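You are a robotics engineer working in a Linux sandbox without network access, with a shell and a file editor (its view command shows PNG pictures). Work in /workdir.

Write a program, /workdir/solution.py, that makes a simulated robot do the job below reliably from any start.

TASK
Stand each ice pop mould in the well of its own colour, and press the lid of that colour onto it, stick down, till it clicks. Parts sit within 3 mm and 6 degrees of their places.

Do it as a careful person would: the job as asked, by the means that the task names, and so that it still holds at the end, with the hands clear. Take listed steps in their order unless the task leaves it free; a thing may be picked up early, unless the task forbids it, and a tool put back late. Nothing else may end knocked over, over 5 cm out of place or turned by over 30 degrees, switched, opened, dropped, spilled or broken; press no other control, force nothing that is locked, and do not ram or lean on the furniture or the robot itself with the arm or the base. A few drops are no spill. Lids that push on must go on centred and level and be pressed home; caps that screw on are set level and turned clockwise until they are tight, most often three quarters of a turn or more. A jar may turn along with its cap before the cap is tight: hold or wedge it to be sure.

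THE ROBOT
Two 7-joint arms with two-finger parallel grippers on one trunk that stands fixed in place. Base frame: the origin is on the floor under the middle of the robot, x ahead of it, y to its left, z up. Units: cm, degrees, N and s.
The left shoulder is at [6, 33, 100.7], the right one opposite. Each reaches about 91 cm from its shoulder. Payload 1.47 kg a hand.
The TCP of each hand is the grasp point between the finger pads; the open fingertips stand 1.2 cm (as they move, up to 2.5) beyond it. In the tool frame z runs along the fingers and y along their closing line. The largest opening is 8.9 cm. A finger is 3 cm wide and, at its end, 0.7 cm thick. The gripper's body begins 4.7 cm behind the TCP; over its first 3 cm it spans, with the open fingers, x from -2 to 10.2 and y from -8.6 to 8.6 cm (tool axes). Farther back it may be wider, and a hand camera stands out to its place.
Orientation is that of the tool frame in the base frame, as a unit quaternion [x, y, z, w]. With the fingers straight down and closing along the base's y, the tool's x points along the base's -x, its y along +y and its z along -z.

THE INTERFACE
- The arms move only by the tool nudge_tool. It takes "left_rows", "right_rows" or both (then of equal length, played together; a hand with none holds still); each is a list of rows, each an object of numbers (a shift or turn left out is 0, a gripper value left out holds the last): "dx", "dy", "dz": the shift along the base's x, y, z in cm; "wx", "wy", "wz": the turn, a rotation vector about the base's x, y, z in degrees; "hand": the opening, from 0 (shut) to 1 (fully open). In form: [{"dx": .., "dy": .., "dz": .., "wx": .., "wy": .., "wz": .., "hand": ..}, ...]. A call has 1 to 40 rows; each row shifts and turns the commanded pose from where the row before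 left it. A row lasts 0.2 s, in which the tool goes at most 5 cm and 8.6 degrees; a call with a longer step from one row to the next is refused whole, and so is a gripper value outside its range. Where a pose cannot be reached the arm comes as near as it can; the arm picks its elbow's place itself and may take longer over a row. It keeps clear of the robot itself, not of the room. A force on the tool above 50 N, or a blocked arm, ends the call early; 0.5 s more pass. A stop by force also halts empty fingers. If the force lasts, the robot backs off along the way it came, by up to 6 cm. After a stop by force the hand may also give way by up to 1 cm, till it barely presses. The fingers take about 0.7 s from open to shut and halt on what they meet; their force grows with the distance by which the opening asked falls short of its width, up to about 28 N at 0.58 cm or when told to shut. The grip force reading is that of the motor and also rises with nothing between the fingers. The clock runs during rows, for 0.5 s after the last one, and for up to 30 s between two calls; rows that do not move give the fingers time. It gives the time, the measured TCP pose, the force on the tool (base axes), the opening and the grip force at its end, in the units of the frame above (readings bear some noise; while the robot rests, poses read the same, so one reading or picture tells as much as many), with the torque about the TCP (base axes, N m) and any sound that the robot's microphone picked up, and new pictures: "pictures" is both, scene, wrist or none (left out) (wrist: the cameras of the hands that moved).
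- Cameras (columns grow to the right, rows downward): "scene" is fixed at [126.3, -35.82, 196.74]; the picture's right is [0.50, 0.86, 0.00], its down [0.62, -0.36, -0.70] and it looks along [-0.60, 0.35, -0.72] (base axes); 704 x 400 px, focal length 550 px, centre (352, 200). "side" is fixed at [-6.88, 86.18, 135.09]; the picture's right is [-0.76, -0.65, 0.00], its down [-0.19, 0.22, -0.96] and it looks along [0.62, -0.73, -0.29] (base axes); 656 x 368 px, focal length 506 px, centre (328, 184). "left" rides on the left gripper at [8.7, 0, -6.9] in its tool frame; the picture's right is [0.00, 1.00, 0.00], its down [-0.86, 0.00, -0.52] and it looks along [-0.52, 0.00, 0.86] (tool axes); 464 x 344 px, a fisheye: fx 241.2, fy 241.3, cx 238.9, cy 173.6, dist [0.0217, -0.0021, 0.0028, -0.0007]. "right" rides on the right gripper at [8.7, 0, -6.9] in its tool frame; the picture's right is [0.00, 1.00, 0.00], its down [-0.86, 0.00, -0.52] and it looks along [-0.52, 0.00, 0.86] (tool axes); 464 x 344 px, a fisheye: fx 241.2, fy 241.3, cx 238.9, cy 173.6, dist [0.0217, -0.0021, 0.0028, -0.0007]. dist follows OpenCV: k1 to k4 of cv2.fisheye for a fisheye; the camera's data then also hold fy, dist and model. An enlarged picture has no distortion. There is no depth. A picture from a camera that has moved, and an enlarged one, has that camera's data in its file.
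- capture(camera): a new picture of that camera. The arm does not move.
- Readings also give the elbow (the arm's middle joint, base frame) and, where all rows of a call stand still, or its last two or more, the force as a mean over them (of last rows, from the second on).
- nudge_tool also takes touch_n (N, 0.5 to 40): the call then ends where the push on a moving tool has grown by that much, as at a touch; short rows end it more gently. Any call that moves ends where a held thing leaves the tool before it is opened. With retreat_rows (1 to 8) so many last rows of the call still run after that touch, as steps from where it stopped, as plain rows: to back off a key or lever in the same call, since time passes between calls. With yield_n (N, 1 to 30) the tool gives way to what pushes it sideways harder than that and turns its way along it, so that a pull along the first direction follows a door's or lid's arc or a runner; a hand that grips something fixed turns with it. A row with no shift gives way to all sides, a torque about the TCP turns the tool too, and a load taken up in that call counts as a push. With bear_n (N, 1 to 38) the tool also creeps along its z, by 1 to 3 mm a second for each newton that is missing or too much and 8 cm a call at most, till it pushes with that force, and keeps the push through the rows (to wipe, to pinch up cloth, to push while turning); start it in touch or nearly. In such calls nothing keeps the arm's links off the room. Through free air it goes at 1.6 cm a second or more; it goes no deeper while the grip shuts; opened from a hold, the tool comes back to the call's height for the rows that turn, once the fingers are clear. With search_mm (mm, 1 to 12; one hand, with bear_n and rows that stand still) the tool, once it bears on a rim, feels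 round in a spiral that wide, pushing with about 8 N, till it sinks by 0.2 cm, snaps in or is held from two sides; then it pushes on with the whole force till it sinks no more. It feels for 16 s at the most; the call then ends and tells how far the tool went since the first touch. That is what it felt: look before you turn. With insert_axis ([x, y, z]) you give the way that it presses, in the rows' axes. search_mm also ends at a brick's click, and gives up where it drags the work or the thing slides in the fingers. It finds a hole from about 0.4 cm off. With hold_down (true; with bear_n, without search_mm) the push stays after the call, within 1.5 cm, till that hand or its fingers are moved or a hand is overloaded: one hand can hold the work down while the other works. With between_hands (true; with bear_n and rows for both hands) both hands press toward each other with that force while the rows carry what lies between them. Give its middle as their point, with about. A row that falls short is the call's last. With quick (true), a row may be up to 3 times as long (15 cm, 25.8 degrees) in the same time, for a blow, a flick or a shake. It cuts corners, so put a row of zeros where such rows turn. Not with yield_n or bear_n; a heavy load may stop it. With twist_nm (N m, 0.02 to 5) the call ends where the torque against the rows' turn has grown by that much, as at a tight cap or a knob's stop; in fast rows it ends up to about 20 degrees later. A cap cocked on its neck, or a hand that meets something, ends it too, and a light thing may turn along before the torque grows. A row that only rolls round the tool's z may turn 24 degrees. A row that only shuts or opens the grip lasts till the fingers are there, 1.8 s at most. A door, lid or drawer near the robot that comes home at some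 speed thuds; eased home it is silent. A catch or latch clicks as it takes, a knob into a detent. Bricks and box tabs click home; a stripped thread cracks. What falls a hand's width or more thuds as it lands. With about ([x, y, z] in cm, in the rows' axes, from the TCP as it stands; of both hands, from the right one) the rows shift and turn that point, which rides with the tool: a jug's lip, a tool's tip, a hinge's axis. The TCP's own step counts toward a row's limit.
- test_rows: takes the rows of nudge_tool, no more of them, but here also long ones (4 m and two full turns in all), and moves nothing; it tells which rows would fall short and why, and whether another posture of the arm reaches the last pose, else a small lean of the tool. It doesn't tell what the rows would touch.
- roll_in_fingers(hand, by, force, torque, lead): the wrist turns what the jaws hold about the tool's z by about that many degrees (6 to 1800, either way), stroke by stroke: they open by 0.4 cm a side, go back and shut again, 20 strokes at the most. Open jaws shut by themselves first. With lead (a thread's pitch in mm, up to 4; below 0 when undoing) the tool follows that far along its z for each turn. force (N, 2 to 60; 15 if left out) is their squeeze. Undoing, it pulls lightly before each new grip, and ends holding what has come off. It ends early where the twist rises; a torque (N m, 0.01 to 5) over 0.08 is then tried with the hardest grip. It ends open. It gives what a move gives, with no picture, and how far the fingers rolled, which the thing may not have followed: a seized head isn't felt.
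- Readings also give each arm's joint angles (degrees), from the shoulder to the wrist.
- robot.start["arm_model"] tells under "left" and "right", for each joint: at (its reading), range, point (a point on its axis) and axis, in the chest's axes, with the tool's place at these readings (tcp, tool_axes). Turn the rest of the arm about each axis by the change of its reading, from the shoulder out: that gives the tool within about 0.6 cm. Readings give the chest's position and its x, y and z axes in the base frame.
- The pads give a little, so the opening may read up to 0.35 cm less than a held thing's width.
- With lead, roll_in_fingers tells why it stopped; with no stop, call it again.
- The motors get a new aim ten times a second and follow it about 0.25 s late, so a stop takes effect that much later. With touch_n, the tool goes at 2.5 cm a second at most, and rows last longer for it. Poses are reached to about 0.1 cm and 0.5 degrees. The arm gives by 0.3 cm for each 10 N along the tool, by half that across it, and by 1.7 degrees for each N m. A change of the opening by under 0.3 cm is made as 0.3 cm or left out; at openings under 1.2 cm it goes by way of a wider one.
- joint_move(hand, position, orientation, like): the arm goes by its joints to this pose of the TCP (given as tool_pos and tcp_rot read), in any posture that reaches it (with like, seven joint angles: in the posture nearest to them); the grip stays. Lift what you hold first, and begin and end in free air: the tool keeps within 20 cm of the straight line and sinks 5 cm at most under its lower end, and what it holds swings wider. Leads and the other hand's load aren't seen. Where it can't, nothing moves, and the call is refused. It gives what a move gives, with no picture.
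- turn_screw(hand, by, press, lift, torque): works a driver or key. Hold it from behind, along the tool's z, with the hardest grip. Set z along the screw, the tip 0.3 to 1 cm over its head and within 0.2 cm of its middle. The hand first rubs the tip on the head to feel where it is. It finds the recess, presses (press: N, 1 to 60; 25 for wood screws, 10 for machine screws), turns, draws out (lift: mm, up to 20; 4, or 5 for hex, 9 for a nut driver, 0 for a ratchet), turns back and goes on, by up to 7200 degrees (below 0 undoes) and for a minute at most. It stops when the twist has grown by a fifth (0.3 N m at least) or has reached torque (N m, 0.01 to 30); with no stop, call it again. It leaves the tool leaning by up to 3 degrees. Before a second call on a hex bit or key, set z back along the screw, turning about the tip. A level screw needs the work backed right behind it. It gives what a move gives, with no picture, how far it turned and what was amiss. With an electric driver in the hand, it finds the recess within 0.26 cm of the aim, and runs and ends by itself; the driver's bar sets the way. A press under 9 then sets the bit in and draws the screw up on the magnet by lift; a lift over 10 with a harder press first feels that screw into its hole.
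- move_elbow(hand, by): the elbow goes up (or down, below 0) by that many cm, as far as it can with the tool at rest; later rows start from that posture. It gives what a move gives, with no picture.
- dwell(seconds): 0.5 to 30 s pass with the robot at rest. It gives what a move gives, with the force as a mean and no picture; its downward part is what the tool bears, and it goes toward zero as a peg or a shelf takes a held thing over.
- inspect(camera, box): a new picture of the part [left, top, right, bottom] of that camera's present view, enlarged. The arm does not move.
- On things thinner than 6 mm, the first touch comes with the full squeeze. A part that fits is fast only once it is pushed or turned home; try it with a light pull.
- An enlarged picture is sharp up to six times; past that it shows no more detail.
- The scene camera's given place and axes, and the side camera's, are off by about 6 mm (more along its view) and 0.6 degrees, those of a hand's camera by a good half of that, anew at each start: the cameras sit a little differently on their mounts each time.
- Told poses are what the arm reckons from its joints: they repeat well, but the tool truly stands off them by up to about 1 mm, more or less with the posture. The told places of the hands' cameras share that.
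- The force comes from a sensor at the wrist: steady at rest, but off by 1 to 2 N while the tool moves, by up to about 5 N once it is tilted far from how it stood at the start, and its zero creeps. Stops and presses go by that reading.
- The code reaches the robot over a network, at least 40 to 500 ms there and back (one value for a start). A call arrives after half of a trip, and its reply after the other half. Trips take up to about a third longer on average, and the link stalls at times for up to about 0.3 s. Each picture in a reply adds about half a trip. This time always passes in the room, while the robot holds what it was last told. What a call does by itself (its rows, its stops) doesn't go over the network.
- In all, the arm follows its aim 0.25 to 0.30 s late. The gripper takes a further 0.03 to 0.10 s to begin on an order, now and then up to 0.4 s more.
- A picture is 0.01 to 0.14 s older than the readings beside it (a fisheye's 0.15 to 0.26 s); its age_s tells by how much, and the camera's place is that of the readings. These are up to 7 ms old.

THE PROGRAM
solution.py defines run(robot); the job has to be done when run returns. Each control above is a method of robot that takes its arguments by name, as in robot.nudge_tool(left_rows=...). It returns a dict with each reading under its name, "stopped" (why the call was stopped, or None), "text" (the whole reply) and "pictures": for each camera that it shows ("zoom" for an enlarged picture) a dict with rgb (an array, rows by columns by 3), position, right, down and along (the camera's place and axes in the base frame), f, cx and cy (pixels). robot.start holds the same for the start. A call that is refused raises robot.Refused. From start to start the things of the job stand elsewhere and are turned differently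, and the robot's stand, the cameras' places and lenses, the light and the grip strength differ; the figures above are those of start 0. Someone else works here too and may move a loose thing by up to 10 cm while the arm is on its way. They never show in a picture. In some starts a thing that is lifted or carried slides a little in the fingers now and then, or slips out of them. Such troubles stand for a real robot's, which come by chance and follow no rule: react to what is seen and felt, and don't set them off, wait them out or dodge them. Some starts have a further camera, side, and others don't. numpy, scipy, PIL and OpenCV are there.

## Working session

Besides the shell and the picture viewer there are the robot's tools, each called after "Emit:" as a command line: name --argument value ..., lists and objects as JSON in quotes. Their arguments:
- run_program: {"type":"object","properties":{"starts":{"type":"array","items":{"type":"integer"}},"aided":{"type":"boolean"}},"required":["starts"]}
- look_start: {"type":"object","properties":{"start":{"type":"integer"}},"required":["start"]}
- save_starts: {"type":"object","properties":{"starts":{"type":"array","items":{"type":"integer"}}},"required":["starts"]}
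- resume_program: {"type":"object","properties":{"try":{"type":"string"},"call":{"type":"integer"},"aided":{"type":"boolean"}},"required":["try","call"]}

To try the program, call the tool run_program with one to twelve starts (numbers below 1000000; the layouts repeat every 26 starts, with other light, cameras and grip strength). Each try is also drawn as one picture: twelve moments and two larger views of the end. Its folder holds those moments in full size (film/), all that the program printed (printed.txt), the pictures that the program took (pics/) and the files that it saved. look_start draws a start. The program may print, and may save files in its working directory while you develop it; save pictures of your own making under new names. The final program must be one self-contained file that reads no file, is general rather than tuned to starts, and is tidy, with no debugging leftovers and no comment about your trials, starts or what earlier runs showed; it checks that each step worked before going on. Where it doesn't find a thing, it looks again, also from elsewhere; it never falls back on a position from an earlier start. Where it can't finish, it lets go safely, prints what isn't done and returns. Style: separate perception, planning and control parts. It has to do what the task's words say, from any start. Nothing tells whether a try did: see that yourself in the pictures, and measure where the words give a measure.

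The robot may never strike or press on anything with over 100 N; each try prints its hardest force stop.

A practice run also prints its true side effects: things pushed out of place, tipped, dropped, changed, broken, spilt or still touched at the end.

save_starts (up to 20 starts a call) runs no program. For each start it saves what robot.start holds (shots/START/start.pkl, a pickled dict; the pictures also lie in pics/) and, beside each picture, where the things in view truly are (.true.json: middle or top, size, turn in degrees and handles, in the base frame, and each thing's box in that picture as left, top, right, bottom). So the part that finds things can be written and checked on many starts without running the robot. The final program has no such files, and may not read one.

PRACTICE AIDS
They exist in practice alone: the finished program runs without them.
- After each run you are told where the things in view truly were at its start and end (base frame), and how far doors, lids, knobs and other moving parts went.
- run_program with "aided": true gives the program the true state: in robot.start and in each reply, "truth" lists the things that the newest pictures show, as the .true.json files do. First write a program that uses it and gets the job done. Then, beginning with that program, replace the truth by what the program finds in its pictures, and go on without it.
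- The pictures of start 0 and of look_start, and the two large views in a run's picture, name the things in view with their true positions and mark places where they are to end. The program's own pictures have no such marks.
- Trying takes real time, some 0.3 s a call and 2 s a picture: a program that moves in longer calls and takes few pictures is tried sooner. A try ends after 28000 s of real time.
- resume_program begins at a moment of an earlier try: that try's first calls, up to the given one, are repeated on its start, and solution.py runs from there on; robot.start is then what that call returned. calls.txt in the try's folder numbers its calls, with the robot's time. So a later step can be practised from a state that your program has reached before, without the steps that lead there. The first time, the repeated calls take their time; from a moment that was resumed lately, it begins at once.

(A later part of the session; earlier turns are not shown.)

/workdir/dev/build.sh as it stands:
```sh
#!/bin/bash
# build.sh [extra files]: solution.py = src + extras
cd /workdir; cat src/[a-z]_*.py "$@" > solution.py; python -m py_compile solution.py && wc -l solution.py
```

Emit:
run_program --starts '[20,46,72,98,124,150,47,48,49,50,51,85]'

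```text
start 20: the program ran to its end; ended at 656 s after 303 calls; force stops 0; side effects: none; picture: runs/029_start20/film.png
truly, at the start (base frame, cm): 
truly, at the end (base frame, cm): ice pop stand middle [31.8, 36.0, 92.1], turned -33.0 degrees; ice pop mould middle [24.4, 40.7, 95.2], turned 148.0 degrees; ice pop mould middle [28.1, 38.4, 95.2], turned -33.0 degrees; ice pop mould middle [31.9, 35.9, 95.2], turned 147.0 degrees; ice pop mould middle [35.5, 33.6, 95.2], turned -33.0 degrees; ice pop mould middle [39.2, 31.2, 95.2], turned 147.0 degrees; ice pop lid middle [24.4, 40.7, 98.1], turned -33.0 degrees; ice pop lid middle [28.1, 38.4, 98.1], turned -34.0 degrees; ice pop lid middle [31.9, 35.9, 98.1], turned -33.0 degrees; ice pop lid middle [35.5, 33.6, 98.1], turned 147.0 degrees; ice pop lid middle [39.2, 31.2, 98.1], turned -34.0 degrees; juice glass middle [37.5, 65.8, 94.5], turned 135.0 degrees; orange half middle [47.4, 53.0, 91.8], turned 135.0 degrees
656 All done.

start 46: the program ran to its end; ended at 700 s after 347 calls; force stops 0; side effects: none; picture: runs/029_start46/film.png
truly, at the start (base frame, cm): 
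truly, at the end (base frame, cm): ice pop stand middle [31.8, 36.0, 92.1], turned -33.0 degrees; ice pop mould middle [24.4, 40.8, 95.2], turned 148.0 degrees; ice pop mould middle [28.0, 38.4, 95.2], turned -33.0 degrees; ice pop mould middle [31.7, 36.0, 95.2], turned 147.0 degrees; ice pop mould middle [35.4, 33.6, 95.2], turned -33.0 degrees; ice pop mould middle [39.1, 31.1, 95.2], turned 146.0 degrees; ice pop lid middle [24.4, 40.8, 98.1], turned -31.0 degrees; ice pop lid middle [28.0, 38.4, 98.1], turned -33.0 degrees; ice pop lid middle [31.7, 36.0, 98.1], turned -33.0 degrees; ice pop lid middle [35.4, 33.6, 98.1], turned 147.0 degrees; ice pop lid middle [39.1, 31.1, 98.1], turned -34.0 degrees; juice glass middle [37.5, 65.8, 94.5], turned 135.0 degrees; orange half middle [47.4, 53.0, 91.8], turned 135.0 degrees
542 Setback: the pink lid slipped out of the right hand.
608 Setback: the pink lid slipped out of the right hand.
700 All done.

start 72: the program ran to its end; ended at 871 s after 412 calls; force stops 0; side effects: none; picture: runs/029_start72/film.png
truly, at the start (base frame, cm): 
truly, at the end (base frame, cm): ice pop stand middle [31.7, 35.8, 92.1], turned -32.0 degrees; ice pop mould middle [24.2, 40.5, 95.2], turned 147.0 degrees; ice pop mould middle [27.9, 38.2, 95.2], turned -34.0 degrees; ice pop mould middle [31.6, 35.8, 95.2], turned 147.0 degrees; ice pop mould middle [35.3, 33.5, 95.2], turned -32.0 degrees; ice pop mould middle [39.0, 31.1, 95.2], turned -34.0 degrees; ice pop lid middle [24.2, 40.5, 98.1], turned -33.0 degrees; ice pop lid middle [27.9, 38.2, 98.1], turned -35.0 degrees; ice pop lid middle [31.6, 35.8, 98.1], turned -33.0 degrees; ice pop lid middle [35.3, 33.5, 98.1], turned 148.0 degrees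; ice pop lid middle [39.0, 31.1, 98.1], turned -35.0 degrees; juice glass middle [37.5, 65.8, 94.5], turned 135.0 degrees; orange half middle [47.4, 53.0, 91.8], turned 135.0 degrees
358 Setback: the blue mould isn't seen in its place.
444 Setback: the blue lid is no longer where it was.
831 Setback: the blue lid didn't click.
870 All done.

start 98: the program ran to its end; ended at 563 s after 302 calls; force stops 0; side effects: none; picture: runs/029_start98/film.png
truly, at the start (base frame, cm): 
truly, at the end (base frame, cm): ice pop stand middle [31.8, 36.1, 92.1], turned -33.0 degrees; ice pop mould middle [24.5, 41.0, 95.2], turned 148.0 degrees; ice pop mould middle [28.1, 38.4, 95.2], turned -33.0 degrees; ice pop mould middle [31.8, 36.2, 95.2], turned 147.0 degrees; ice pop mould middle [35.6, 33.7, 95.2], turned -33.0 degrees; ice pop mould middle [39.1, 31.3, 95.2], turned -33.0 degrees; ice pop lid middle [24.5, 41.0, 98.1], turned -33.0 degrees; ice pop lid middle [28.1, 38.4, 98.1], turned -33.0 degrees; ice pop lid middle [31.8, 36.2, 98.1], turned -33.0 degrees; ice pop lid middle [35.6, 33.7, 98.1], turned 147.0 degrees; ice pop lid middle [39.1, 31.3, 98.1], turned -33.0 degrees; juice glass middle [37.5, 65.8, 94.5], turned 135.0 degrees; orange half middle [47.4, 53.0, 91.8], turned 135.0 degrees
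563 All done.

start 124: the program ran to its end; ended at 555 s after 306 calls; force stops 0; side effects: none; picture: runs/029_start124/film.png
truly, at the start (base frame, cm): 
truly, at the end (base frame, cm): ice pop stand middle [31.5, 36.4, 92.1], turned -33.0 degrees; ice pop mould middle [24.1, 41.2, 95.2], turned 148.0 degrees; ice pop mould middle [27.8, 38.8, 95.2], turned -33.0 degrees; ice pop mould middle [31.5, 36.4, 95.2], turned 147.0 degrees; ice pop mould middle [35.2, 34.0, 95.2], turned -33.0 degrees; ice pop mould middle [38.8, 31.6, 95.2], turned -32.0 degrees; ice pop lid middle [24.1, 41.2, 98.1], turned -32.0 degrees; ice pop lid middle [27.8, 38.8, 98.1], turned -32.0 degrees; ice pop lid middle [31.5, 36.4, 98.1], turned -33.0 degrees; ice pop lid middle [35.2, 34.0, 98.1], turned 147.0 degrees; ice pop lid middle [38.9, 31.6, 98.1], turned -33.0 degrees; juice glass middle [37.5, 65.8, 94.5], turned 135.0 degrees; orange half middle [47.4, 53.0, 91.8], turned 135.0 degrees
554 All done.

start 150: the program ran to its end; ended at 599 s after 320 calls; force stops 0; side effects: none; picture: runs/029_start150/film.png
truly, at the start (base frame, cm): 
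truly, at the end (base frame, cm): ice pop stand middle [31.5, 36.3, 92.1], turned -33.0 degrees; ice pop mould middle [24.2, 41.0, 95.2], turned 147.0 degrees; ice pop mould middle [27.8, 38.7, 95.2], turned -33.0 degrees; ice pop mould middle [31.5, 36.3, 95.2], turned 147.0 degrees; ice pop mould middle [35.3, 33.9, 95.2], turned -33.0 degrees; ice pop mould middle [38.9, 31.5, 95.2], turned -32.0 degrees; ice pop lid middle [24.2, 41.0, 98.1], turned -32.0 degrees; ice pop lid middle [27.8, 38.7, 98.1], turned -32.0 degrees; ice pop lid middle [31.5, 36.3, 98.1], turned -32.0 degrees; ice pop lid middle [35.3, 33.9, 98.1], turned 147.0 degrees; ice pop lid middle [38.9, 31.5, 98.1], turned 149.0 degrees; juice glass middle [37.5, 65.8, 94.5], turned 135.0 degrees; orange half middle [47.4, 53.0, 91.8], turned 135.0 degrees
513 Setback: the pink lid slipped out of the right hand.
599 All done.

start 47: the program ran to its end; ended at 544 s after 302 calls; force stops 0; side effects: none; picture: runs/029_start47/film.png
truly, at the start (base frame, cm): 
truly, at the end (base frame, cm): ice pop stand middle [51.6, 0.1, 92.1], turned -172.0 degrees; ice pop mould middle [60.2, 1.4, 95.2], turned 9.0 degrees; ice pop mould middle [55.9, 0.8, 95.2], turned 9.0 degrees; ice pop mould middle [51.6, 0.2, 95.2], turned 8.0 degrees; ice pop mould middle [47.2, -0.5, 95.2], turned -172.0 degrees; ice pop mould middle [42.9, -1.1, 95.2], turned -172.0 degrees; ice pop lid middle [60.2, 1.4, 98.1], turned 10.0 degrees; ice pop lid middle [55.9, 0.8, 98.1], turned 8.0 degrees; ice pop lid middle [51.6, 0.2, 98.1], turned -172.0 degrees; ice pop lid middle [47.2, -0.5, 98.1], turned -172.0 degrees; ice pop lid middle [42.9, -1.1, 98.1], turned -172.0 degrees; mixing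 bowl middle [76.0, -50.0, 93.0], turned 90.0 degrees; walnut middle [70.1, -31.4, 91.2], turned 116.0 degrees
543 All done.

start 48: the program ran to its end; ended at 679 s after 312 calls; force stops 0; side effects: none; picture: runs/029_start48/film.png
truly, at the start (base frame, cm): 
truly, at the end (base frame, cm): ice pop stand middle [60.9, 11.1, 92.1], turned 101.0 degrees; ice pop mould middle [62.5, 2.4, 95.2], turned -80.0 degrees; ice pop mould middle [61.7, 6.8, 95.2], turned -80.0 degrees; ice pop mould middle [60.9, 11.1, 95.2], turned -80.0 degrees; ice pop mould middle [60.1, 15.4, 95.2], turned 101.0 degrees; ice pop mould middle [59.3, 19.7, 95.2], turned -80.0 degrees; ice pop lid middle [62.5, 2.4, 98.1], turned 101.0 degrees; ice pop lid middle [61.7, 6.8, 98.1], turned 100.0 degrees; ice pop lid middle [60.9, 11.1, 98.1], turned 100.0 degrees; ice pop lid middle [60.1, 15.4, 98.1], turned 100.0 degrees; ice pop lid middle [59.3, 19.7, 98.1], turned -79.0 degrees; peppercorn cup middle [73.5, -53.0, 91.5], turned -180.0 degrees
358 Setback: the red lid slipped out of the right hand.
678 All done.

start 49: the program ran to its end; ended at 583 s after 305 calls; force stops 0; side effects: none; picture: runs/029_start49/film.png
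truly, at the start (base frame, cm): 
truly, at the end (base frame, cm): ice pop stand middle [56.9, -4.1, 92.1], turned -83.0 degrees; ice pop mould middle [55.8, 4.6, 95.2], turned 97.0 degrees; ice pop mould middle [56.3, 0.3, 95.2], turned -82.0 degrees; ice pop mould middle [56.9, -4.1, 95.2], turned -83.0 degrees; ice pop mould middle [57.4, -8.5, 95.2], turned -83.0 degrees; ice pop mould middle [58.1, -12.8, 95.2], turned 97.0 degrees; ice pop lid middle [55.8, 4.6, 98.1], turned -83.0 degrees; ice pop lid middle [56.3, 0.2, 98.1], turned -83.0 degrees; ice pop lid middle [56.9, -4.1, 98.1], turned -83.0 degrees; ice pop lid middle [57.4, -8.5, 98.1], turned 97.0 degrees; ice pop lid middle [58.1, -12.8, 98.1], turned 97.0 degrees
582 All done.

start 50: the program ran to its end; ended at 558 s after 308 calls; force stops 0; side effects: none; picture: runs/029_start50/film.png
truly, at the start (base frame, cm): ice pop stand middle [56.3, -4.2, 92.1], turned 178.0 degrees; ice pop mould middle [54.8, 19.2, 94.2], turned -28.0 degrees; ice pop mould middle [66.7, 22.9, 94.2], turned 28.0 degrees; ice pop mould middle [50.2, -14.5, 94.2], turned 135.0 degrees; ice pop mould middle [55.3, 7.0, 94.2], turned 62.0 degrees; ice pop mould middle [63.0, 11.3, 94.2], turned -101.0 degrees; ice pop lid middle [64.0, -25.4, 94.9], turned -70.0 degrees; ice pop lid middle [50.2, -21.6, 94.9], turned -59.0 degrees; ice pop lid middle [61.5, -36.8, 94.9], turned -106.0 degrees; ice pop lid middle [48.4, -29.5, 94.9], turned -81.0 degrees; ice pop lid middle [49.0, -35.8, 94.9], turned -106.0 degrees
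truly, at the end (base frame, cm): ice pop stand middle [56.3, -4.2, 92.1], turned 177.0 degrees; ice pop mould middle [65.1, -4.6, 95.2], turned -2.0 degrees; ice pop mould middle [60.7, -4.4, 95.2], turned -3.0 degrees; ice pop mould middle [56.3, -4.2, 95.2], turned -2.0 degrees; ice pop mould middle [51.8, -4.0, 95.2], turned -3.0 degrees; ice pop mould middle [47.5, -3.8, 95.2], turned 177.0 degrees; ice pop lid middle [65.1, -4.6, 98.1], turned 178.0 degrees; ice pop lid middle [60.7, -4.4, 98.1], turned -3.0 degrees; ice pop lid middle [56.3, -4.2, 98.1], turned 178.0 degrees; ice pop lid middle [51.8, -4.0, 98.1], turned 179.0 degrees; ice pop lid middle [47.5, -3.8, 98.1], turned -3.0 degrees
468 Setback: the green lid didn't click.
557 All done.

start 51: the program ran to its end; ended at 611 s after 314 calls; force stops 0; side effects: none; picture: runs/029_start51/film.png
truly, at the start (base frame, cm): 
truly, at the end (base frame, cm): ice pop stand middle [62.5, -7.4, 92.1], turned 158.0 degrees; ice pop mould middle [70.6, -10.6, 95.2], turned -21.0 degrees; ice pop mould middle [66.5, -9.1, 95.2], turned 158.0 degrees; ice pop mould middle [62.5, -7.5, 95.2], turned 158.0 degrees; ice pop mould middle [58.4, -5.7, 95.2], turned 158.0 degrees; ice pop mould middle [54.3, -4.2, 95.2], turned -22.0 degrees; ice pop lid middle [70.6, -10.6, 98.1], turned -21.0 degrees; ice pop lid middle [66.5, -9.1, 98.1], turned 158.0 degrees; ice pop lid middle [62.5, -7.5, 98.1], turned -22.0 degrees; ice pop lid middle [58.4, -5.7, 98.1], turned -22.0 degrees; ice pop lid middle [54.3, -4.2, 98.1], turned -22.0 degrees
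268 Setback: the red lid slipped out of the right hand.
610 All done.

start 85: the program ran to its end; ended at 657 s after 301 calls; force stops 0; side effects: none; picture: runs/029_start85/film.png
truly, at the start (base frame, cm): 
truly, at the end (base frame, cm): ice pop stand middle [56.2, -12.2, 92.1], turned -102.0 degrees; ice pop mould middle [57.9, -3.6, 95.2], turned -101.0 degrees; ice pop mould middle [57.0, -7.9, 95.2], turned 78.0 degrees; ice pop mould middle [56.1, -12.2, 95.2], turned -102.0 degrees; ice pop mould middle [55.2, -16.5, 95.2], turned 78.0 degrees; ice pop mould middle [54.4, -20.8, 95.2], turned 79.0 degrees; ice pop lid middle [57.9, -3.6, 98.1], turned -101.0 degrees; ice pop lid middle [57.0, -7.9, 98.1], turned 77.0 degrees; ice pop lid middle [56.1, -12.2, 98.1], turned -103.0 degrees; ice pop lid middle [55.2, -16.5, 98.1], turned -101.0 degrees; ice pop lid middle [54.4, -20.8, 98.1], turned 79.0 degrees
657 All done.
```

```bash
cd /workdir; grep -hE "REFUSED|POSTURE|  ! " runs/029_*/log.txt | grep -v "heard: snap" | cut -c1-150 | head -30; echo; awk '$1>335 && $1<475' runs/029_start72/log.txt | cut -c1-170; echo; for r in runs/029_*; do echo $r $(grep calibrate $r/log.txt | sed 's/.*\] \([01]\.[0-9]*\) from.*/\1/') $(grep -c "parts: missing" $r/log.txt) $(grep "parts: missing" $r/log.txt | head -1 | cut -c1-90); done
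```

```text
 375.3 c211 REFUSED joint_move it found no way there; nothing moved
 441.6 c245 REFUSED joint_move it found no way there; nothing moved
 376.4 c209 REFUSED joint_move it found no way there; nothing moved
 440.7 c240 REFUSED joint_move it found no way there; nothing moved
 513.1 c274   ! joint_move ['heard: thud'] stopped (right hand): the held thing left the tool; the commanded pose is now the measured one
 446.0 c209 REFUSED joint_move it found no way there; nothing moved
 521.5 c241 REFUSED joint_move it found no way there; nothing moved
 284.7 c145 REFUSED joint_move it found no way there; nothing moved
 405.4 c209 REFUSED joint_move it found no way there; nothing moved
 473.8 c240 REFUSED joint_move it found no way there; nothing moved
 542.8 c272   ! nudge_tool [] stopped in row 6 (right hand): the held thing left the tool; the commanded pose is now the measured one
 608.3 c300   ! joint_move [] stopped (right hand): the held thing left the tool; the commanded pose is now the measured one
 358.5 c166   ! nudge_tool [] stopped in row 5 (right hand): the held thing left the tool; the commanded pose is now the measured one
 407.2 c186 REFUSED joint_move it found no way there; nothing moved
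 625.0 c286 REFUSED joint_move it found no way there; nothing moved
 271.4 c143 REFUSED joint_move it found no way there; nothing moved
 343.6 c179 REFUSED joint_move it found no way there; nothing moved
 415.8 c214 REFUSED joint_move it found no way there; nothing moved
 268.3 c134   ! nudge_tool [] stopped in row 7 (right hand): the held thing left the tool; the commanded pose is now the measured one
 388.7 c195 REFUSED joint_move it found no way there; nothing moved
 499.2 c254 REFUSED joint_move it found no way there; nothing moved
 522.6 c264 REFUSED joint_move it found no way there; nothing moved
 350.2 c186 REFUSED joint_move it found no way there; nothing moved
 413.3 c208 REFUSED joint_move it found no way there; nothing moved
 528.2 c253 REFUSED joint_move it found no way there; nothing moved
 303.9 c142 REFUSED joint_move it found no way there; nothing moved
 391.2 c179 REFUSED joint_move it found no way there; nothing moved
 474.8 c215 REFUSED joint_move it found no way there; nothing moved
 275.3 c143 REFUSED joint_move it found no way there; nothing moved
 385.8 c207 REFUSED joint_move it found no way there; nothing moved

 339.1 c180     measure_load ('lid', 'blue') p65 [ 0.02  0.03 -0.04 -0.42  0.94  0.01] 0.89 n1 cpu 0.1
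 339.1 c180       load [ 0.02  0.03 -0.04 -0.42  0.94  0.01]
 343.6 c182    feel left 0.00 off [-0.01 -0.05  0.04 -0.02  0.14 -0.31]
 344.9 c183    grip 2.04 of 2.18 [-1.3  0.2 -1.5]
 350.2 c186 PLAN ('lid', 'blue') Visit  4.97 [ 34.97  33.11 102.86] [0.43 0.64 0.64] [ 0.36  0.53 -0.77] [ 38.26  36.4  114.49] [67. 33.  0. 59. -9. 49. 14.] cpu 0.7
 350.2 c186 REFUSED joint_move it found no way there; nothing moved
 358.4 c189     measure_load ('lid', 'blue') p67 [-0.09 -0.09  0.16 -0.24  0.91 -0.23] 0.84 n1 cpu 0.1
 358.4 c189       load [-0.09 -0.09  0.16 -0.24  0.91 -0.23]
 358.4 c190     measure_seated ('mould', 'blue') p68 [0. 0. 0. 0. 0. 0.] 0.00 n6 cpu 0.2
 358.4 c190 Setback: the blue mould isn't seen in its place.
 367.5 c196 parts: missing [] seated [('lid', 'red'), ('mould', 'green'), ('mould', 'pink'), ('mould', 'red'), ('mould', 'yellow')] cpu 3.3
 367.5 c196        ('lid', 'pink') [53.83 10.4  90.14] axis [0. 0. 1.] yaw 22
 367.5 c196        ('mould', 'blue') [34.8  33.82 89.99] axis [0. 0. 1.] yaw -122
 367.5 c196        ('lid', 'green') [60.67 24.44 89.99] axis [0. 0. 1.] yaw 45
 367.5 c196        ('lid', 'yellow') [44.74 24.86 90.14] axis [0. 0. 1.] yaw 54
 380.5 c199    feel left 0.40 off [-0.   -0.01  0.4  -0.2  -0.3  -0.13]
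 383.6 c201 PLAN [('mould', 'blue')] NoneType  None cpu 16.8
 383.6 c201 PLAN ('mould', 'blue') Drag None cpu 0.0
 383.6 c201 PLAN ('lid', 'green') Fetch  4.43 right 0.44 [60.67 24.44 98.62] [0.54 0.54 0.64] [ 0.45  0.45 -0.77] [ 60.67  24.44 110.62] [47. 40.  0. 55. -1. 45.  2.] cpu
 405.0 c204     loose ('lid', 'green') p73 (array([60.6 , 24.51, 94.92]), 'moved', array([-0.07,  0.08,  0.09]), 'turned 3', 'axis', array([-0.  ,  0.01,  1.  ])) 0.89/0.
 410.4 c206    feel left 0.00 off [ 0.02  0.   -0.15  0.13  0.09 -0.25]
 411.5 c207    grip 0.44 of 0.44 [ 0.7  0.5 -1.1]
 413.3 c208 PLAN ('lid', 'green') Handover  2.37 2.18 [0.26 0.   0.97] [ 53.49  13.35 108.34] [-0.    0.97 -0.26] [ 30.  16.   0. 103.  90.  57.  65.] cpu 0.9
 413.3 c208 REFUSED joint_move it found no way there; nothing moved
 424.8 c211     measure_load ('lid', 'green') p74 [ 0.    0.04 -0.14  0.4   0.69 -0.84] 0.58 n7 cpu 0.8
 424.8 c211       load [ 0.    0.04 -0.14  0.4   0.69 -0.84]
 430.8 c213    feel left 0.00 off [-0.07 -0.02 -0.02 -0.05 -0.16 -0.23]
 432.4 c214    grip 2.00 of 2.18 [-0.3 -0.7 -0.3]
 438.2 c217 PLAN ('lid', 'green') Visit  1.07 [ 31.32  35.56 102.76] [-0.54 -0.8   0.26] [-0.14 -0.22 -0.97] [ 35.2   39.45 114.4 ] [ -20.  -22.    0.  109.    9.  106. -
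 444.2 c219 Setback: the blue lid is no longer where it was.
 455.5 c229 parts: missing [] seated [('lid', 'red'), ('mould', 'green'), ('mould', 'pink'), ('mould', 'red'), ('mould', 'yellow')] cpu 6.5
 455.5 c229        ('lid', 'pink') [53.83 10.4  90.14] axis [0. 0. 1.] yaw 22
 455.5 c229        ('mould', 'blue') [34.8  33.82 89.99] axis [0. 0. 1.] yaw -122
 455.5 c229        ('lid', 'blue') [41.29 20.46 91.86] axis [ 0.83 -0.51  0.22] yaw 148
 455.5 c229        ('lid', 'yellow') [44.74 24.86 90.14] axis [0. 0. 1.] yaw 54
 455.5 c229 PLAN ('lid', 'green') Visit  4.77 [ 31.32  35.56 102.76] [-0.54 -0.8   0.26] [-0.14 -0.22 -0.97] [ 35.2   39.45 114.4 ] [ -20.  -22.    0.  109.    9.  106. -
 467.8 c232     measure_load ('lid', 'green') p82 [ 0.12 -0.03 -0.04 -0.22  3.    0.69] 0.74 n1 cpu 0.1
 467.8 c232       load [ 0.12 -0.03 -0.04 -0.22  3.    0.69]
 467.8 c233     measure_seated ('mould', 'green') p83 [ 0.14  0.02  0.04  0.07 -0.07 -0.2 ] 0.97 n1 cpu 0.1
 470.9 c235     slid_load ('lid', 'green') p84 [-0.   -0.01  0.01 -0.09  0.    0.44] 0.63 n7 cpu 0.6

runs/029_start124 0.65 0.57 1 78.7 c45 parts: missing [] seated [] cpu 34.4
runs/029_start150 0.63 0.46 2 77.1 c45 parts: missing [] seated [] cpu 34.5
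runs/029_start20 0.62 0.51 1 91.7 c45 parts: missing [] seated [] cpu 33.7
runs/029_start46 0.63 0.56 3 82.3 c45 parts: missing [] seated [] cpu 34.1
runs/029_start47 0.56 0.56 1 56.0 c34 parts: missing [] seated [] cpu 18.4
runs/029_start48 0.60 0.67 2 68.9 c33 parts: missing [] seated [] cpu 18.0
runs/029_start49 0.68 0.73 1 55.6 c33 parts: missing [] seated [] cpu 17.0
runs/029_start50 0.66 0.66 1 59.2 c33 parts: missing [] seated [] cpu 16.1
runs/029_start51 0.63 0.59 2 58.8 c33 parts: missing [] seated [] cpu 19.2
runs/029_start72 0.60 0.37 4 80.8 c45 parts: missing [] seated [] cpu 31.9
runs/029_start85 0.62 0.61 1 64.7 c33 parts: missing [] seated [] cpu 16.8
runs/029_start98 0.65 0.60 1 80.7 c45 parts: missing [] seated [] cpu 33.2
```

View /workdir/runs/029_start72/film.png

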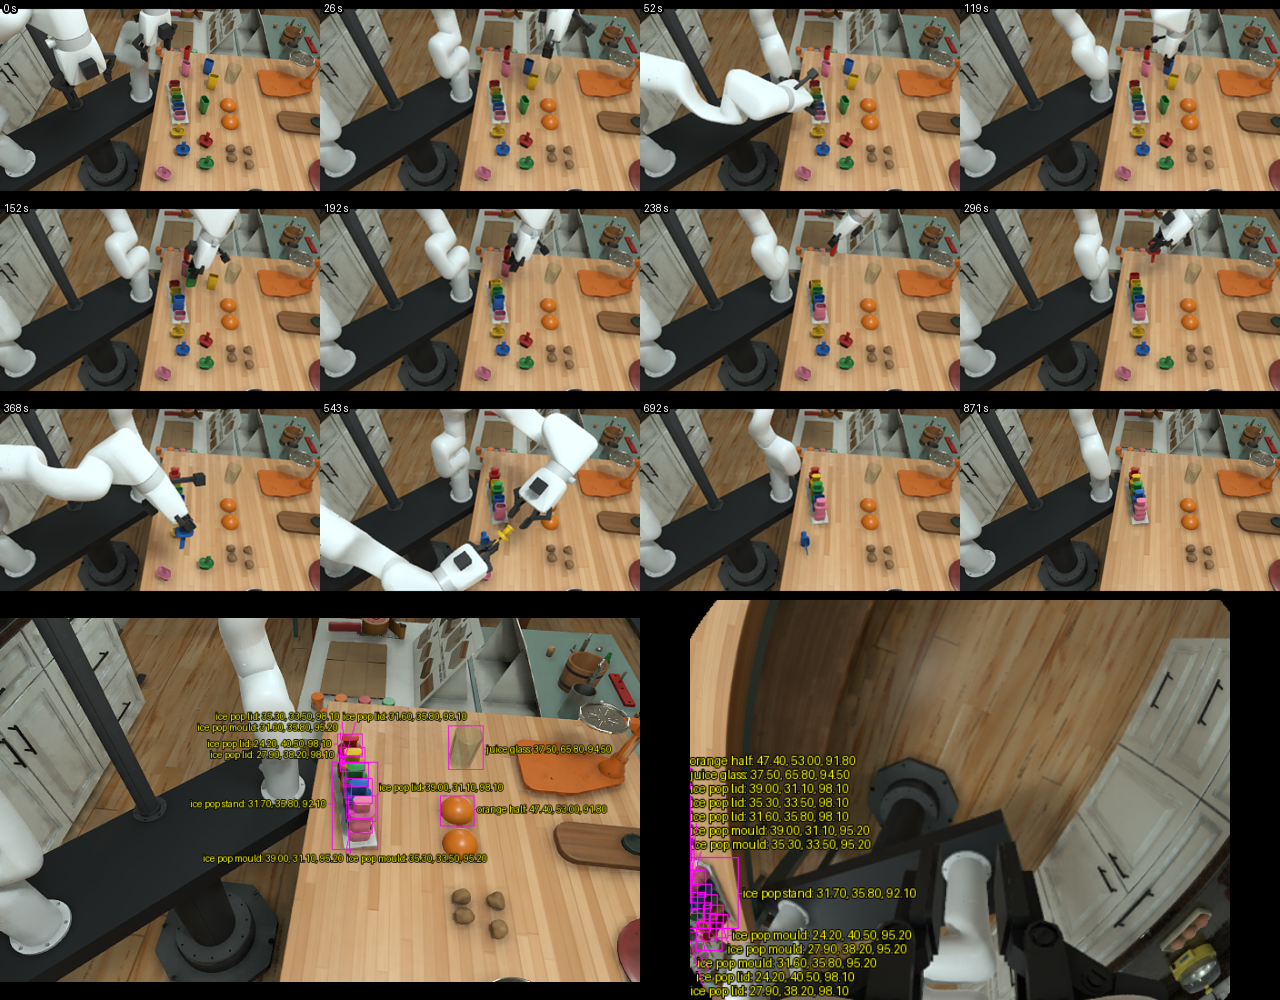

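```bash
cd /workdir; cat dev/build.sh; grep -n "def find_parts" -A95 src/d_scene.py
```

```text
#!/bin/bash
# build.sh [extra files]: solution.py = src + extras
cd /workdir; cat src/[a-z]_*.py "$@" > solution.py; python -m py_compile solution.py && wc -l solution.py
145:    def find_parts(self, views, wanted):
146-        """Look for the wanted parts anew; returns those that aren't found."""
147-        search = Search(views, self.pieces(but=wanted))
148-        for colour in COLOURS:
149-            # A mould and its lid look much alike, so each in turn gets the first choice.
150-            outcomes = []
151-            for order in itertools.permutations(part for part in wanted if part[1] == colour):
152-                branch, total, found = search.branch(), 0.0, []
153-                for part in order:
154-                    score, pose = self.best_match(branch, part)
155-                    if pose is not None:
156-                        total += score
157-                        found.append(Piece(*part, pose))
158-                        branch.explain(found[-1:])
159-                outcomes.append((total, branch, found))
160-            _, search, found = max(outcomes, key=lambda outcome: outcome[0])
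161-            for part in order:
162-                self.forget(part)
163-            for piece in found:
164-                if piece.kind == "mould" and gap_between(piece.pose, self.seat(piece.part).pose)[0] < 0.01:
165-                    self.seated.add(piece.part)
166-                else:
167-                    self.loose[piece.part] = piece  # a lid counts as loose till it is heard to click
168-        return [part for part in wanted if part not in self.seated and part not in self.loose]
169-
170-    def lies_by_rack(self, part):
171-        piece = self.loose[part]
172-        return not piece.upright() and np.linalg.norm((self.rack_corners() - piece.middle())[:, :2], axis=1).min() < 10
173-
174-    def footprint(self):
175-        return np.concatenate([piece.corners()[:, :2] for piece in self.pieces()])
176-
177-    def strip_facing(self):
178-        """The table's facing, roughly, given that the job's things stand in a strip along its near edge."""
179-        angles = [angle for angle in range(-180, 180, 15) if abs(angle - bearing(self.rack[:, 3])) < RACK_ASIDE]
180-        return min(angles, key=lambda angle: np.ptp(self.footprint() @ turn(z=angle)[:2, 0]))
181-
182-    def mark_zone(self):
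183-        self.zone = cv2.convexHull(self.footprint().astype(np.float32))
184-
185-    def within_zone(self, point):
186-        """How far the point lies within the zone; below zero outside of it."""
187-        return cv2.pointPolygonTest(self.zone, (float(point[0]), float(point[1])), True)
188-
189-    def to_safety(self, points):
190-        """The shifts (x, y) that bring the points well away from the table's edges, which may be close to the zone."""
191-        axes = self.top[:2, :2]
192-        zone, points = self.zone[:, 0] @ axes, points[..., :2] @ axes
193-        return (np.clip(points, zone.min(0) + 10, [np.inf, zone[:, 1].max() - 10]) - points) @ axes.T
194-
195-    def exposure(self, tools, load):
196-        """For each tool pose, how far the load is from where it would stay on the table if it fell."""
197-        return np.linalg.norm(self.to_safety(np.asarray(tools) @ np.r_[load.middle(), 1]), axis=-1)
198-
199-    def gone(self, view):
200-        """The loose parts in whose place the view shows bare table."""
201-        covered, result = view.silhouette(view.screens, 2), []
202-        for part, piece in self.loose.items():
203-            if view.contains(view.project(piece.corners())).all():
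204-                labels = view.labels[view.silhouette(solids_of([piece])) & ~covered]
205-                if len(labels) > 60 and (labels == WOOD).mean() > 0.6 and shows(labels, piece.colour).mean() < 0.12:
206-                    result.append(part)
207-        return result
208-
209-    def measure_loose(self, view, part):
210-        """Correct a loose part's pose, or forget the part if it isn't seen; returns whether it was."""
211-        piece = self.loose.pop(part)
212-
213-        def fits(guesses, spread):
214-            return [measure_piece(view, guess, spread, self.pieces()) for guess in guesses]
215-
216-        best, = fits([piece], RESTING_SPREAD)
217-        if best.share < SURE:
218-            best = max([best] + fits(lookalikes(piece, self.table), RESTING_SPREAD), key=merit)
219-        if not convinces(best):
220-            best = max(fits([piece, piece.reversed()], LEANING_SPREAD), key=merit)
221-            best = best._replace(share=best.share - 0.1)  # with more freedom, more fits by chance
222-        if convinces(best):
223-            self.loose[part] = Piece(*part, best.pose)
224-        else:
225-            self.refuted.append(piece)
226-        return part in self.loose
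227-
228-    def measure_rack(self, view, others):
229-        """Correct the rack's pose; returns whether it was seen."""
230-        body = [piece for piece in self.rack_body() if piece.kind != "lid"]
231-        others = others + self.pieces(but=[piece.part for piece in body])
232-        pose, share, _ = refine(view, body, self.rack, RACK_SPREAD, others)
233-        if share > FAINT:
234-            self.rack = pose
235-        return share > FAINT
236-
237-    def measure_seated(self, view, part, others):
238-        """The pose of a part that is in its place, or None."""
239-        piece = self.seat(part)
240-        frame = self.seat(("mould", piece.colour)).pose @ shift(z=MOULD_HEIGHT)
```

```bash
cd /workdir; sed -n 60,145p src/d_scene.py; sed -n 236,270p src/d_scene.py; grep -n "def gap_between" -A8 src/*.py; grep -n "isn't seen in its place" -B22 -A14 src/i_job.py
```

```text
    upright = piece.upright()
    heading = bearing(piece.pose[:, 0]) if upright else bearing(piece.pose[:, 2]) + 90
    base = shift(*piece.middle()[:2], table) @ turn(z=heading)
    return [Piece(*piece.part, base @ turn(z=flip) @ rest) for rest in RESTS[piece.kind]
            for flip in ((0,) if upright else (0, 180)) if (abs(rest[2, 2]) > 0.9) == upright]


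class Scene:
    """What is known of the table: the rack, the parts in place in it and the loose parts."""

    def __init__(self, shoulders):
        self.shoulders = shoulders
        self.facing = 0.0  # the bearing in which the table's near edge lies square before the robot
        self.rack = None
        self.seated = set()
        self.loose = {}
        self.refuted = []  # pieces that a close look did not bear out
        self.zone = None   # outline of the area where the job's things stood, free of other things

    @property
    def table(self):
        return TABLE_HEIGHT if self.rack is None else self.rack[2, 3]

    @property
    def top(self):
        """The frame of the table's top: x leads away from the robot and y along the near edge."""
        return turn(z=self.facing) @ shift(z=self.table)

    @staticmethod
    def in_rack(part):
        """The part at its place, in the rack's frame."""
        kind, colour = part
        pose = well_pose(colour) @ shift(z=PLATE_HEIGHT)
        return Piece(kind, colour, pose if kind == "mould" else pose @ shift(z=MOULD_HEIGHT + LID_HOME) @ turn(x=180))

    def seat(self, part):
        return self.in_rack(part).moved(self.rack)

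    def rack_body(self):
        return WELLS + [self.in_rack(part) for part in PARTS if part in self.seated]

    def rack_corners(self):
        return np.concatenate([well.corners() for well in placed(WELLS, self.rack)])

    def pieces(self, but=()):
        known = [] if self.rack is None else placed(self.rack_body(), self.rack)
        return [piece for piece in known + list(self.loose.values()) if piece.part not in but]

    def find_rack(self, views):
        """Look for the rack all over the table; returns whether it was found."""
        search, body = Search(views), self.rack_body()
        matches = [match for aside in ((0, 45, -45) if self.zone is None else (0,))
                   for match in search.matches(body, turn(z=aside) @ self.top, sweep=360)]
        score, share, pose = max(matches, key=lambda match: match.score, default=Match(0.0, 0.0, None))
        if share < FOUND / 3:  # from above, the wells show mostly their white floors
            return False
        if self.rack is None or search.match(body, self.rack).score < 0.8 * score:
            self.rack = pose
        return True

    def forget(self, part):
        self.seated.discard(part)
        self.loose.pop(part, None)

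    def credit(self, piece):
        """Less than 1 for a piece that is much like a refuted one."""
        return 0.6 ** sum(other.part == piece.part and np.linalg.norm(other.middle() - piece.middle()) < 2
                          and abs(other.pose[:3, 2] @ piece.pose[:3, 2]) > 0.9 for other in self.refuted)

    def best_match(self, search, part):
        """The score and pose that fit a part best: where it was, at its place or anywhere on the table."""
        body = [Piece(*part)]
        known = [self.seat(part)] + ([self.loose[part]] if part in self.loose else [])
        options = [(1.1, search.match(body, piece.pose)) for piece in known]
        for index, rest in enumerate(RESTS[part[0]]):
            weight, sweep = (0.9, 360) if index else (1.0, 180)  # parts are likelier to stand
            options += [(weight, match) for match in search.matches(body, self.top, rest, sweep)]
        for _, match in sorted(options, key=lambda option: -option[1].score)[:2]:
            options.append((0.75, search.lean(Piece(*part, match.pose))))
        options = [(weight * self.credit(Piece(*part, match.pose)) * match.score, match.pose)
                   for weight, match in options if match.share > FOUND]
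        if part in self.loose and search.cover(known[1:])[1] < 6:
            options.append((20.0, known[1].pose))  # out of sight, it is taken to be where it was
        return max(options, key=lambda option: option[0], default=(0.0, None))

    def find_parts(self, views, wanted):

    def measure_seated(self, view, part, others):
        """The pose of a part that is in its place, or None."""
        piece = self.seat(part)
        frame = self.seat(("mould", piece.colour)).pose @ shift(z=MOULD_HEIGHT)
        body = [piece.moved(inverse(frame))]
        found, share, _ = refine(view, body, frame, [0.4, 0.4, 0.08, 1.0, 1.0, 3], others + self.pieces(but=[part]))
        if share < CLEAR:
            return None
        if gap_between(frame, found)[0] > 0.8:  # more than the play in a well: the rack has moved
            self.rack = shift(*(found - frame)[:2, 3]) @ self.rack
        return found @ body[0].pose


def measure_load(view, tool, load, others):
    """The piece in the fingers, in the tool's frame, or None if it isn't seen there."""
    def credence(fit):
        """A turn looks much like a shift along the line of sight; of such fits the lesser move is believed."""
        distance, angle = gap_between(tool, fit[0])
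        return fit[1] - min(0.03 * ((distance / 0.25) ** 2 + (angle / 2.5) ** 2), 0.07)

    fits = refine(view, [load], tool, LOAD_SPREAD, others), measure([view], [load], tool, UNTURNED_SPREAD, others)
    return load.moved(inverse(tool) @ max(fits, key=credence)[0]) if fits[0].share > MEASURED else None


def slid_load(view, tool, load, others):
    """The piece in the tool's frame if it fits the view clearly better somewhere else in the fingers, or None."""
    here = measure([view], [load], tool, [0.01] * 3 + [0.05] * 3, others, REACHES[-2:])[1]
    pose, share, _ = refine(view, [load], tool, LOAD_SPREAD, others)
    slid = load.moved(inverse(tool) @ pose)
    return slid if share > here + 0.2 and np.abs(slid.corners() - load.corners()).max() > 0.3 else None


def find_load(view, tool, load, others):
    """Roughly where a piece is that has swung or slid far in the fingers, in the tool's frame."""
src/a_geometry.py:66:def gap_between(start, end):
src/a_geometry.py-67-    """Distance and angle between two poses."""
src/a_geometry.py-68-    step = step_between(start, end)
src/a_geometry.py-69-    return np.linalg.norm(step[:3]), np.linalg.norm(step[3:])
src/a_geometry.py-70-
src/a_geometry.py-71-
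src/a_geometry.py-72-def bearing(point):
src/a_geometry.py-73-    return np.degrees(np.arctan2(point[1], point[0]))
src/a_geometry.py-74-
115-    def check_load(self, holder, viewer):
116-        """Measure with the viewer's camera how the held part sits in the holder's fingers."""
117-        screens = [] if viewer is holder else hand_screens(holder.pose, holder.opening)
118-        guess, others = holder.load, self.scene.pieces()
119-        for widen in (False, True):
120-            if widen:
121-                guess = find_load(viewer.look(screens=screens), holder.pose, guess, others)
122-            view = viewer.look(guess.moved(holder.pose).corners(), screens)
123-            load = measure_load(view, holder.pose, guess, others)
124-            if load is not None:
125-                holder.load = load
126-                return
127-        raise Setback(f"the {guess.colour} {guess.kind} isn't seen in the fingers as it should be")
128-
129-    def check_seated(self, hand, part):
130-        """The measured pose of a part that should be in its place."""
131-        piece = self.scene.seat(part)
132-        outline = piece.corners() if part[0] == "lid" else apply(piece.pose, piece.solids[0].upper)
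133-        pose = self.scene.measure_seated(hand.look(outline), part, hand.carried())
134-        if pose is None:
135-            if part[0] == "mould":  # a lid that has clicked can't have come off
136-                self.scene.forget(part)
137:            raise Missing(f"the {part[1]} {part[0]} isn't seen in its place")
138-        return pose
139-
140-    def check_place(self, hand, part):
141-        """Measure the pose at which the part will first touch its place."""
142-        if part[0] == "lid":
143-            return self.check_seated(hand, ("mould", part[1])) @ shift(z=MOULD_HEIGHT + LID_TOUCH) @ turn(x=180)
144-        if not self.scene.measure_rack(hand.look(self.scene.rack_corners()), hand.carried()):
145-            raise Missing("the rack isn't seen where it was")
146-        return self.scene.seat(part).pose
147-
148-    # ---- to the work and back ----
149-
150-    def arrive(self, hand, visit):
151-        self.go_alone(hand, visit.gate, visit.posture)
```

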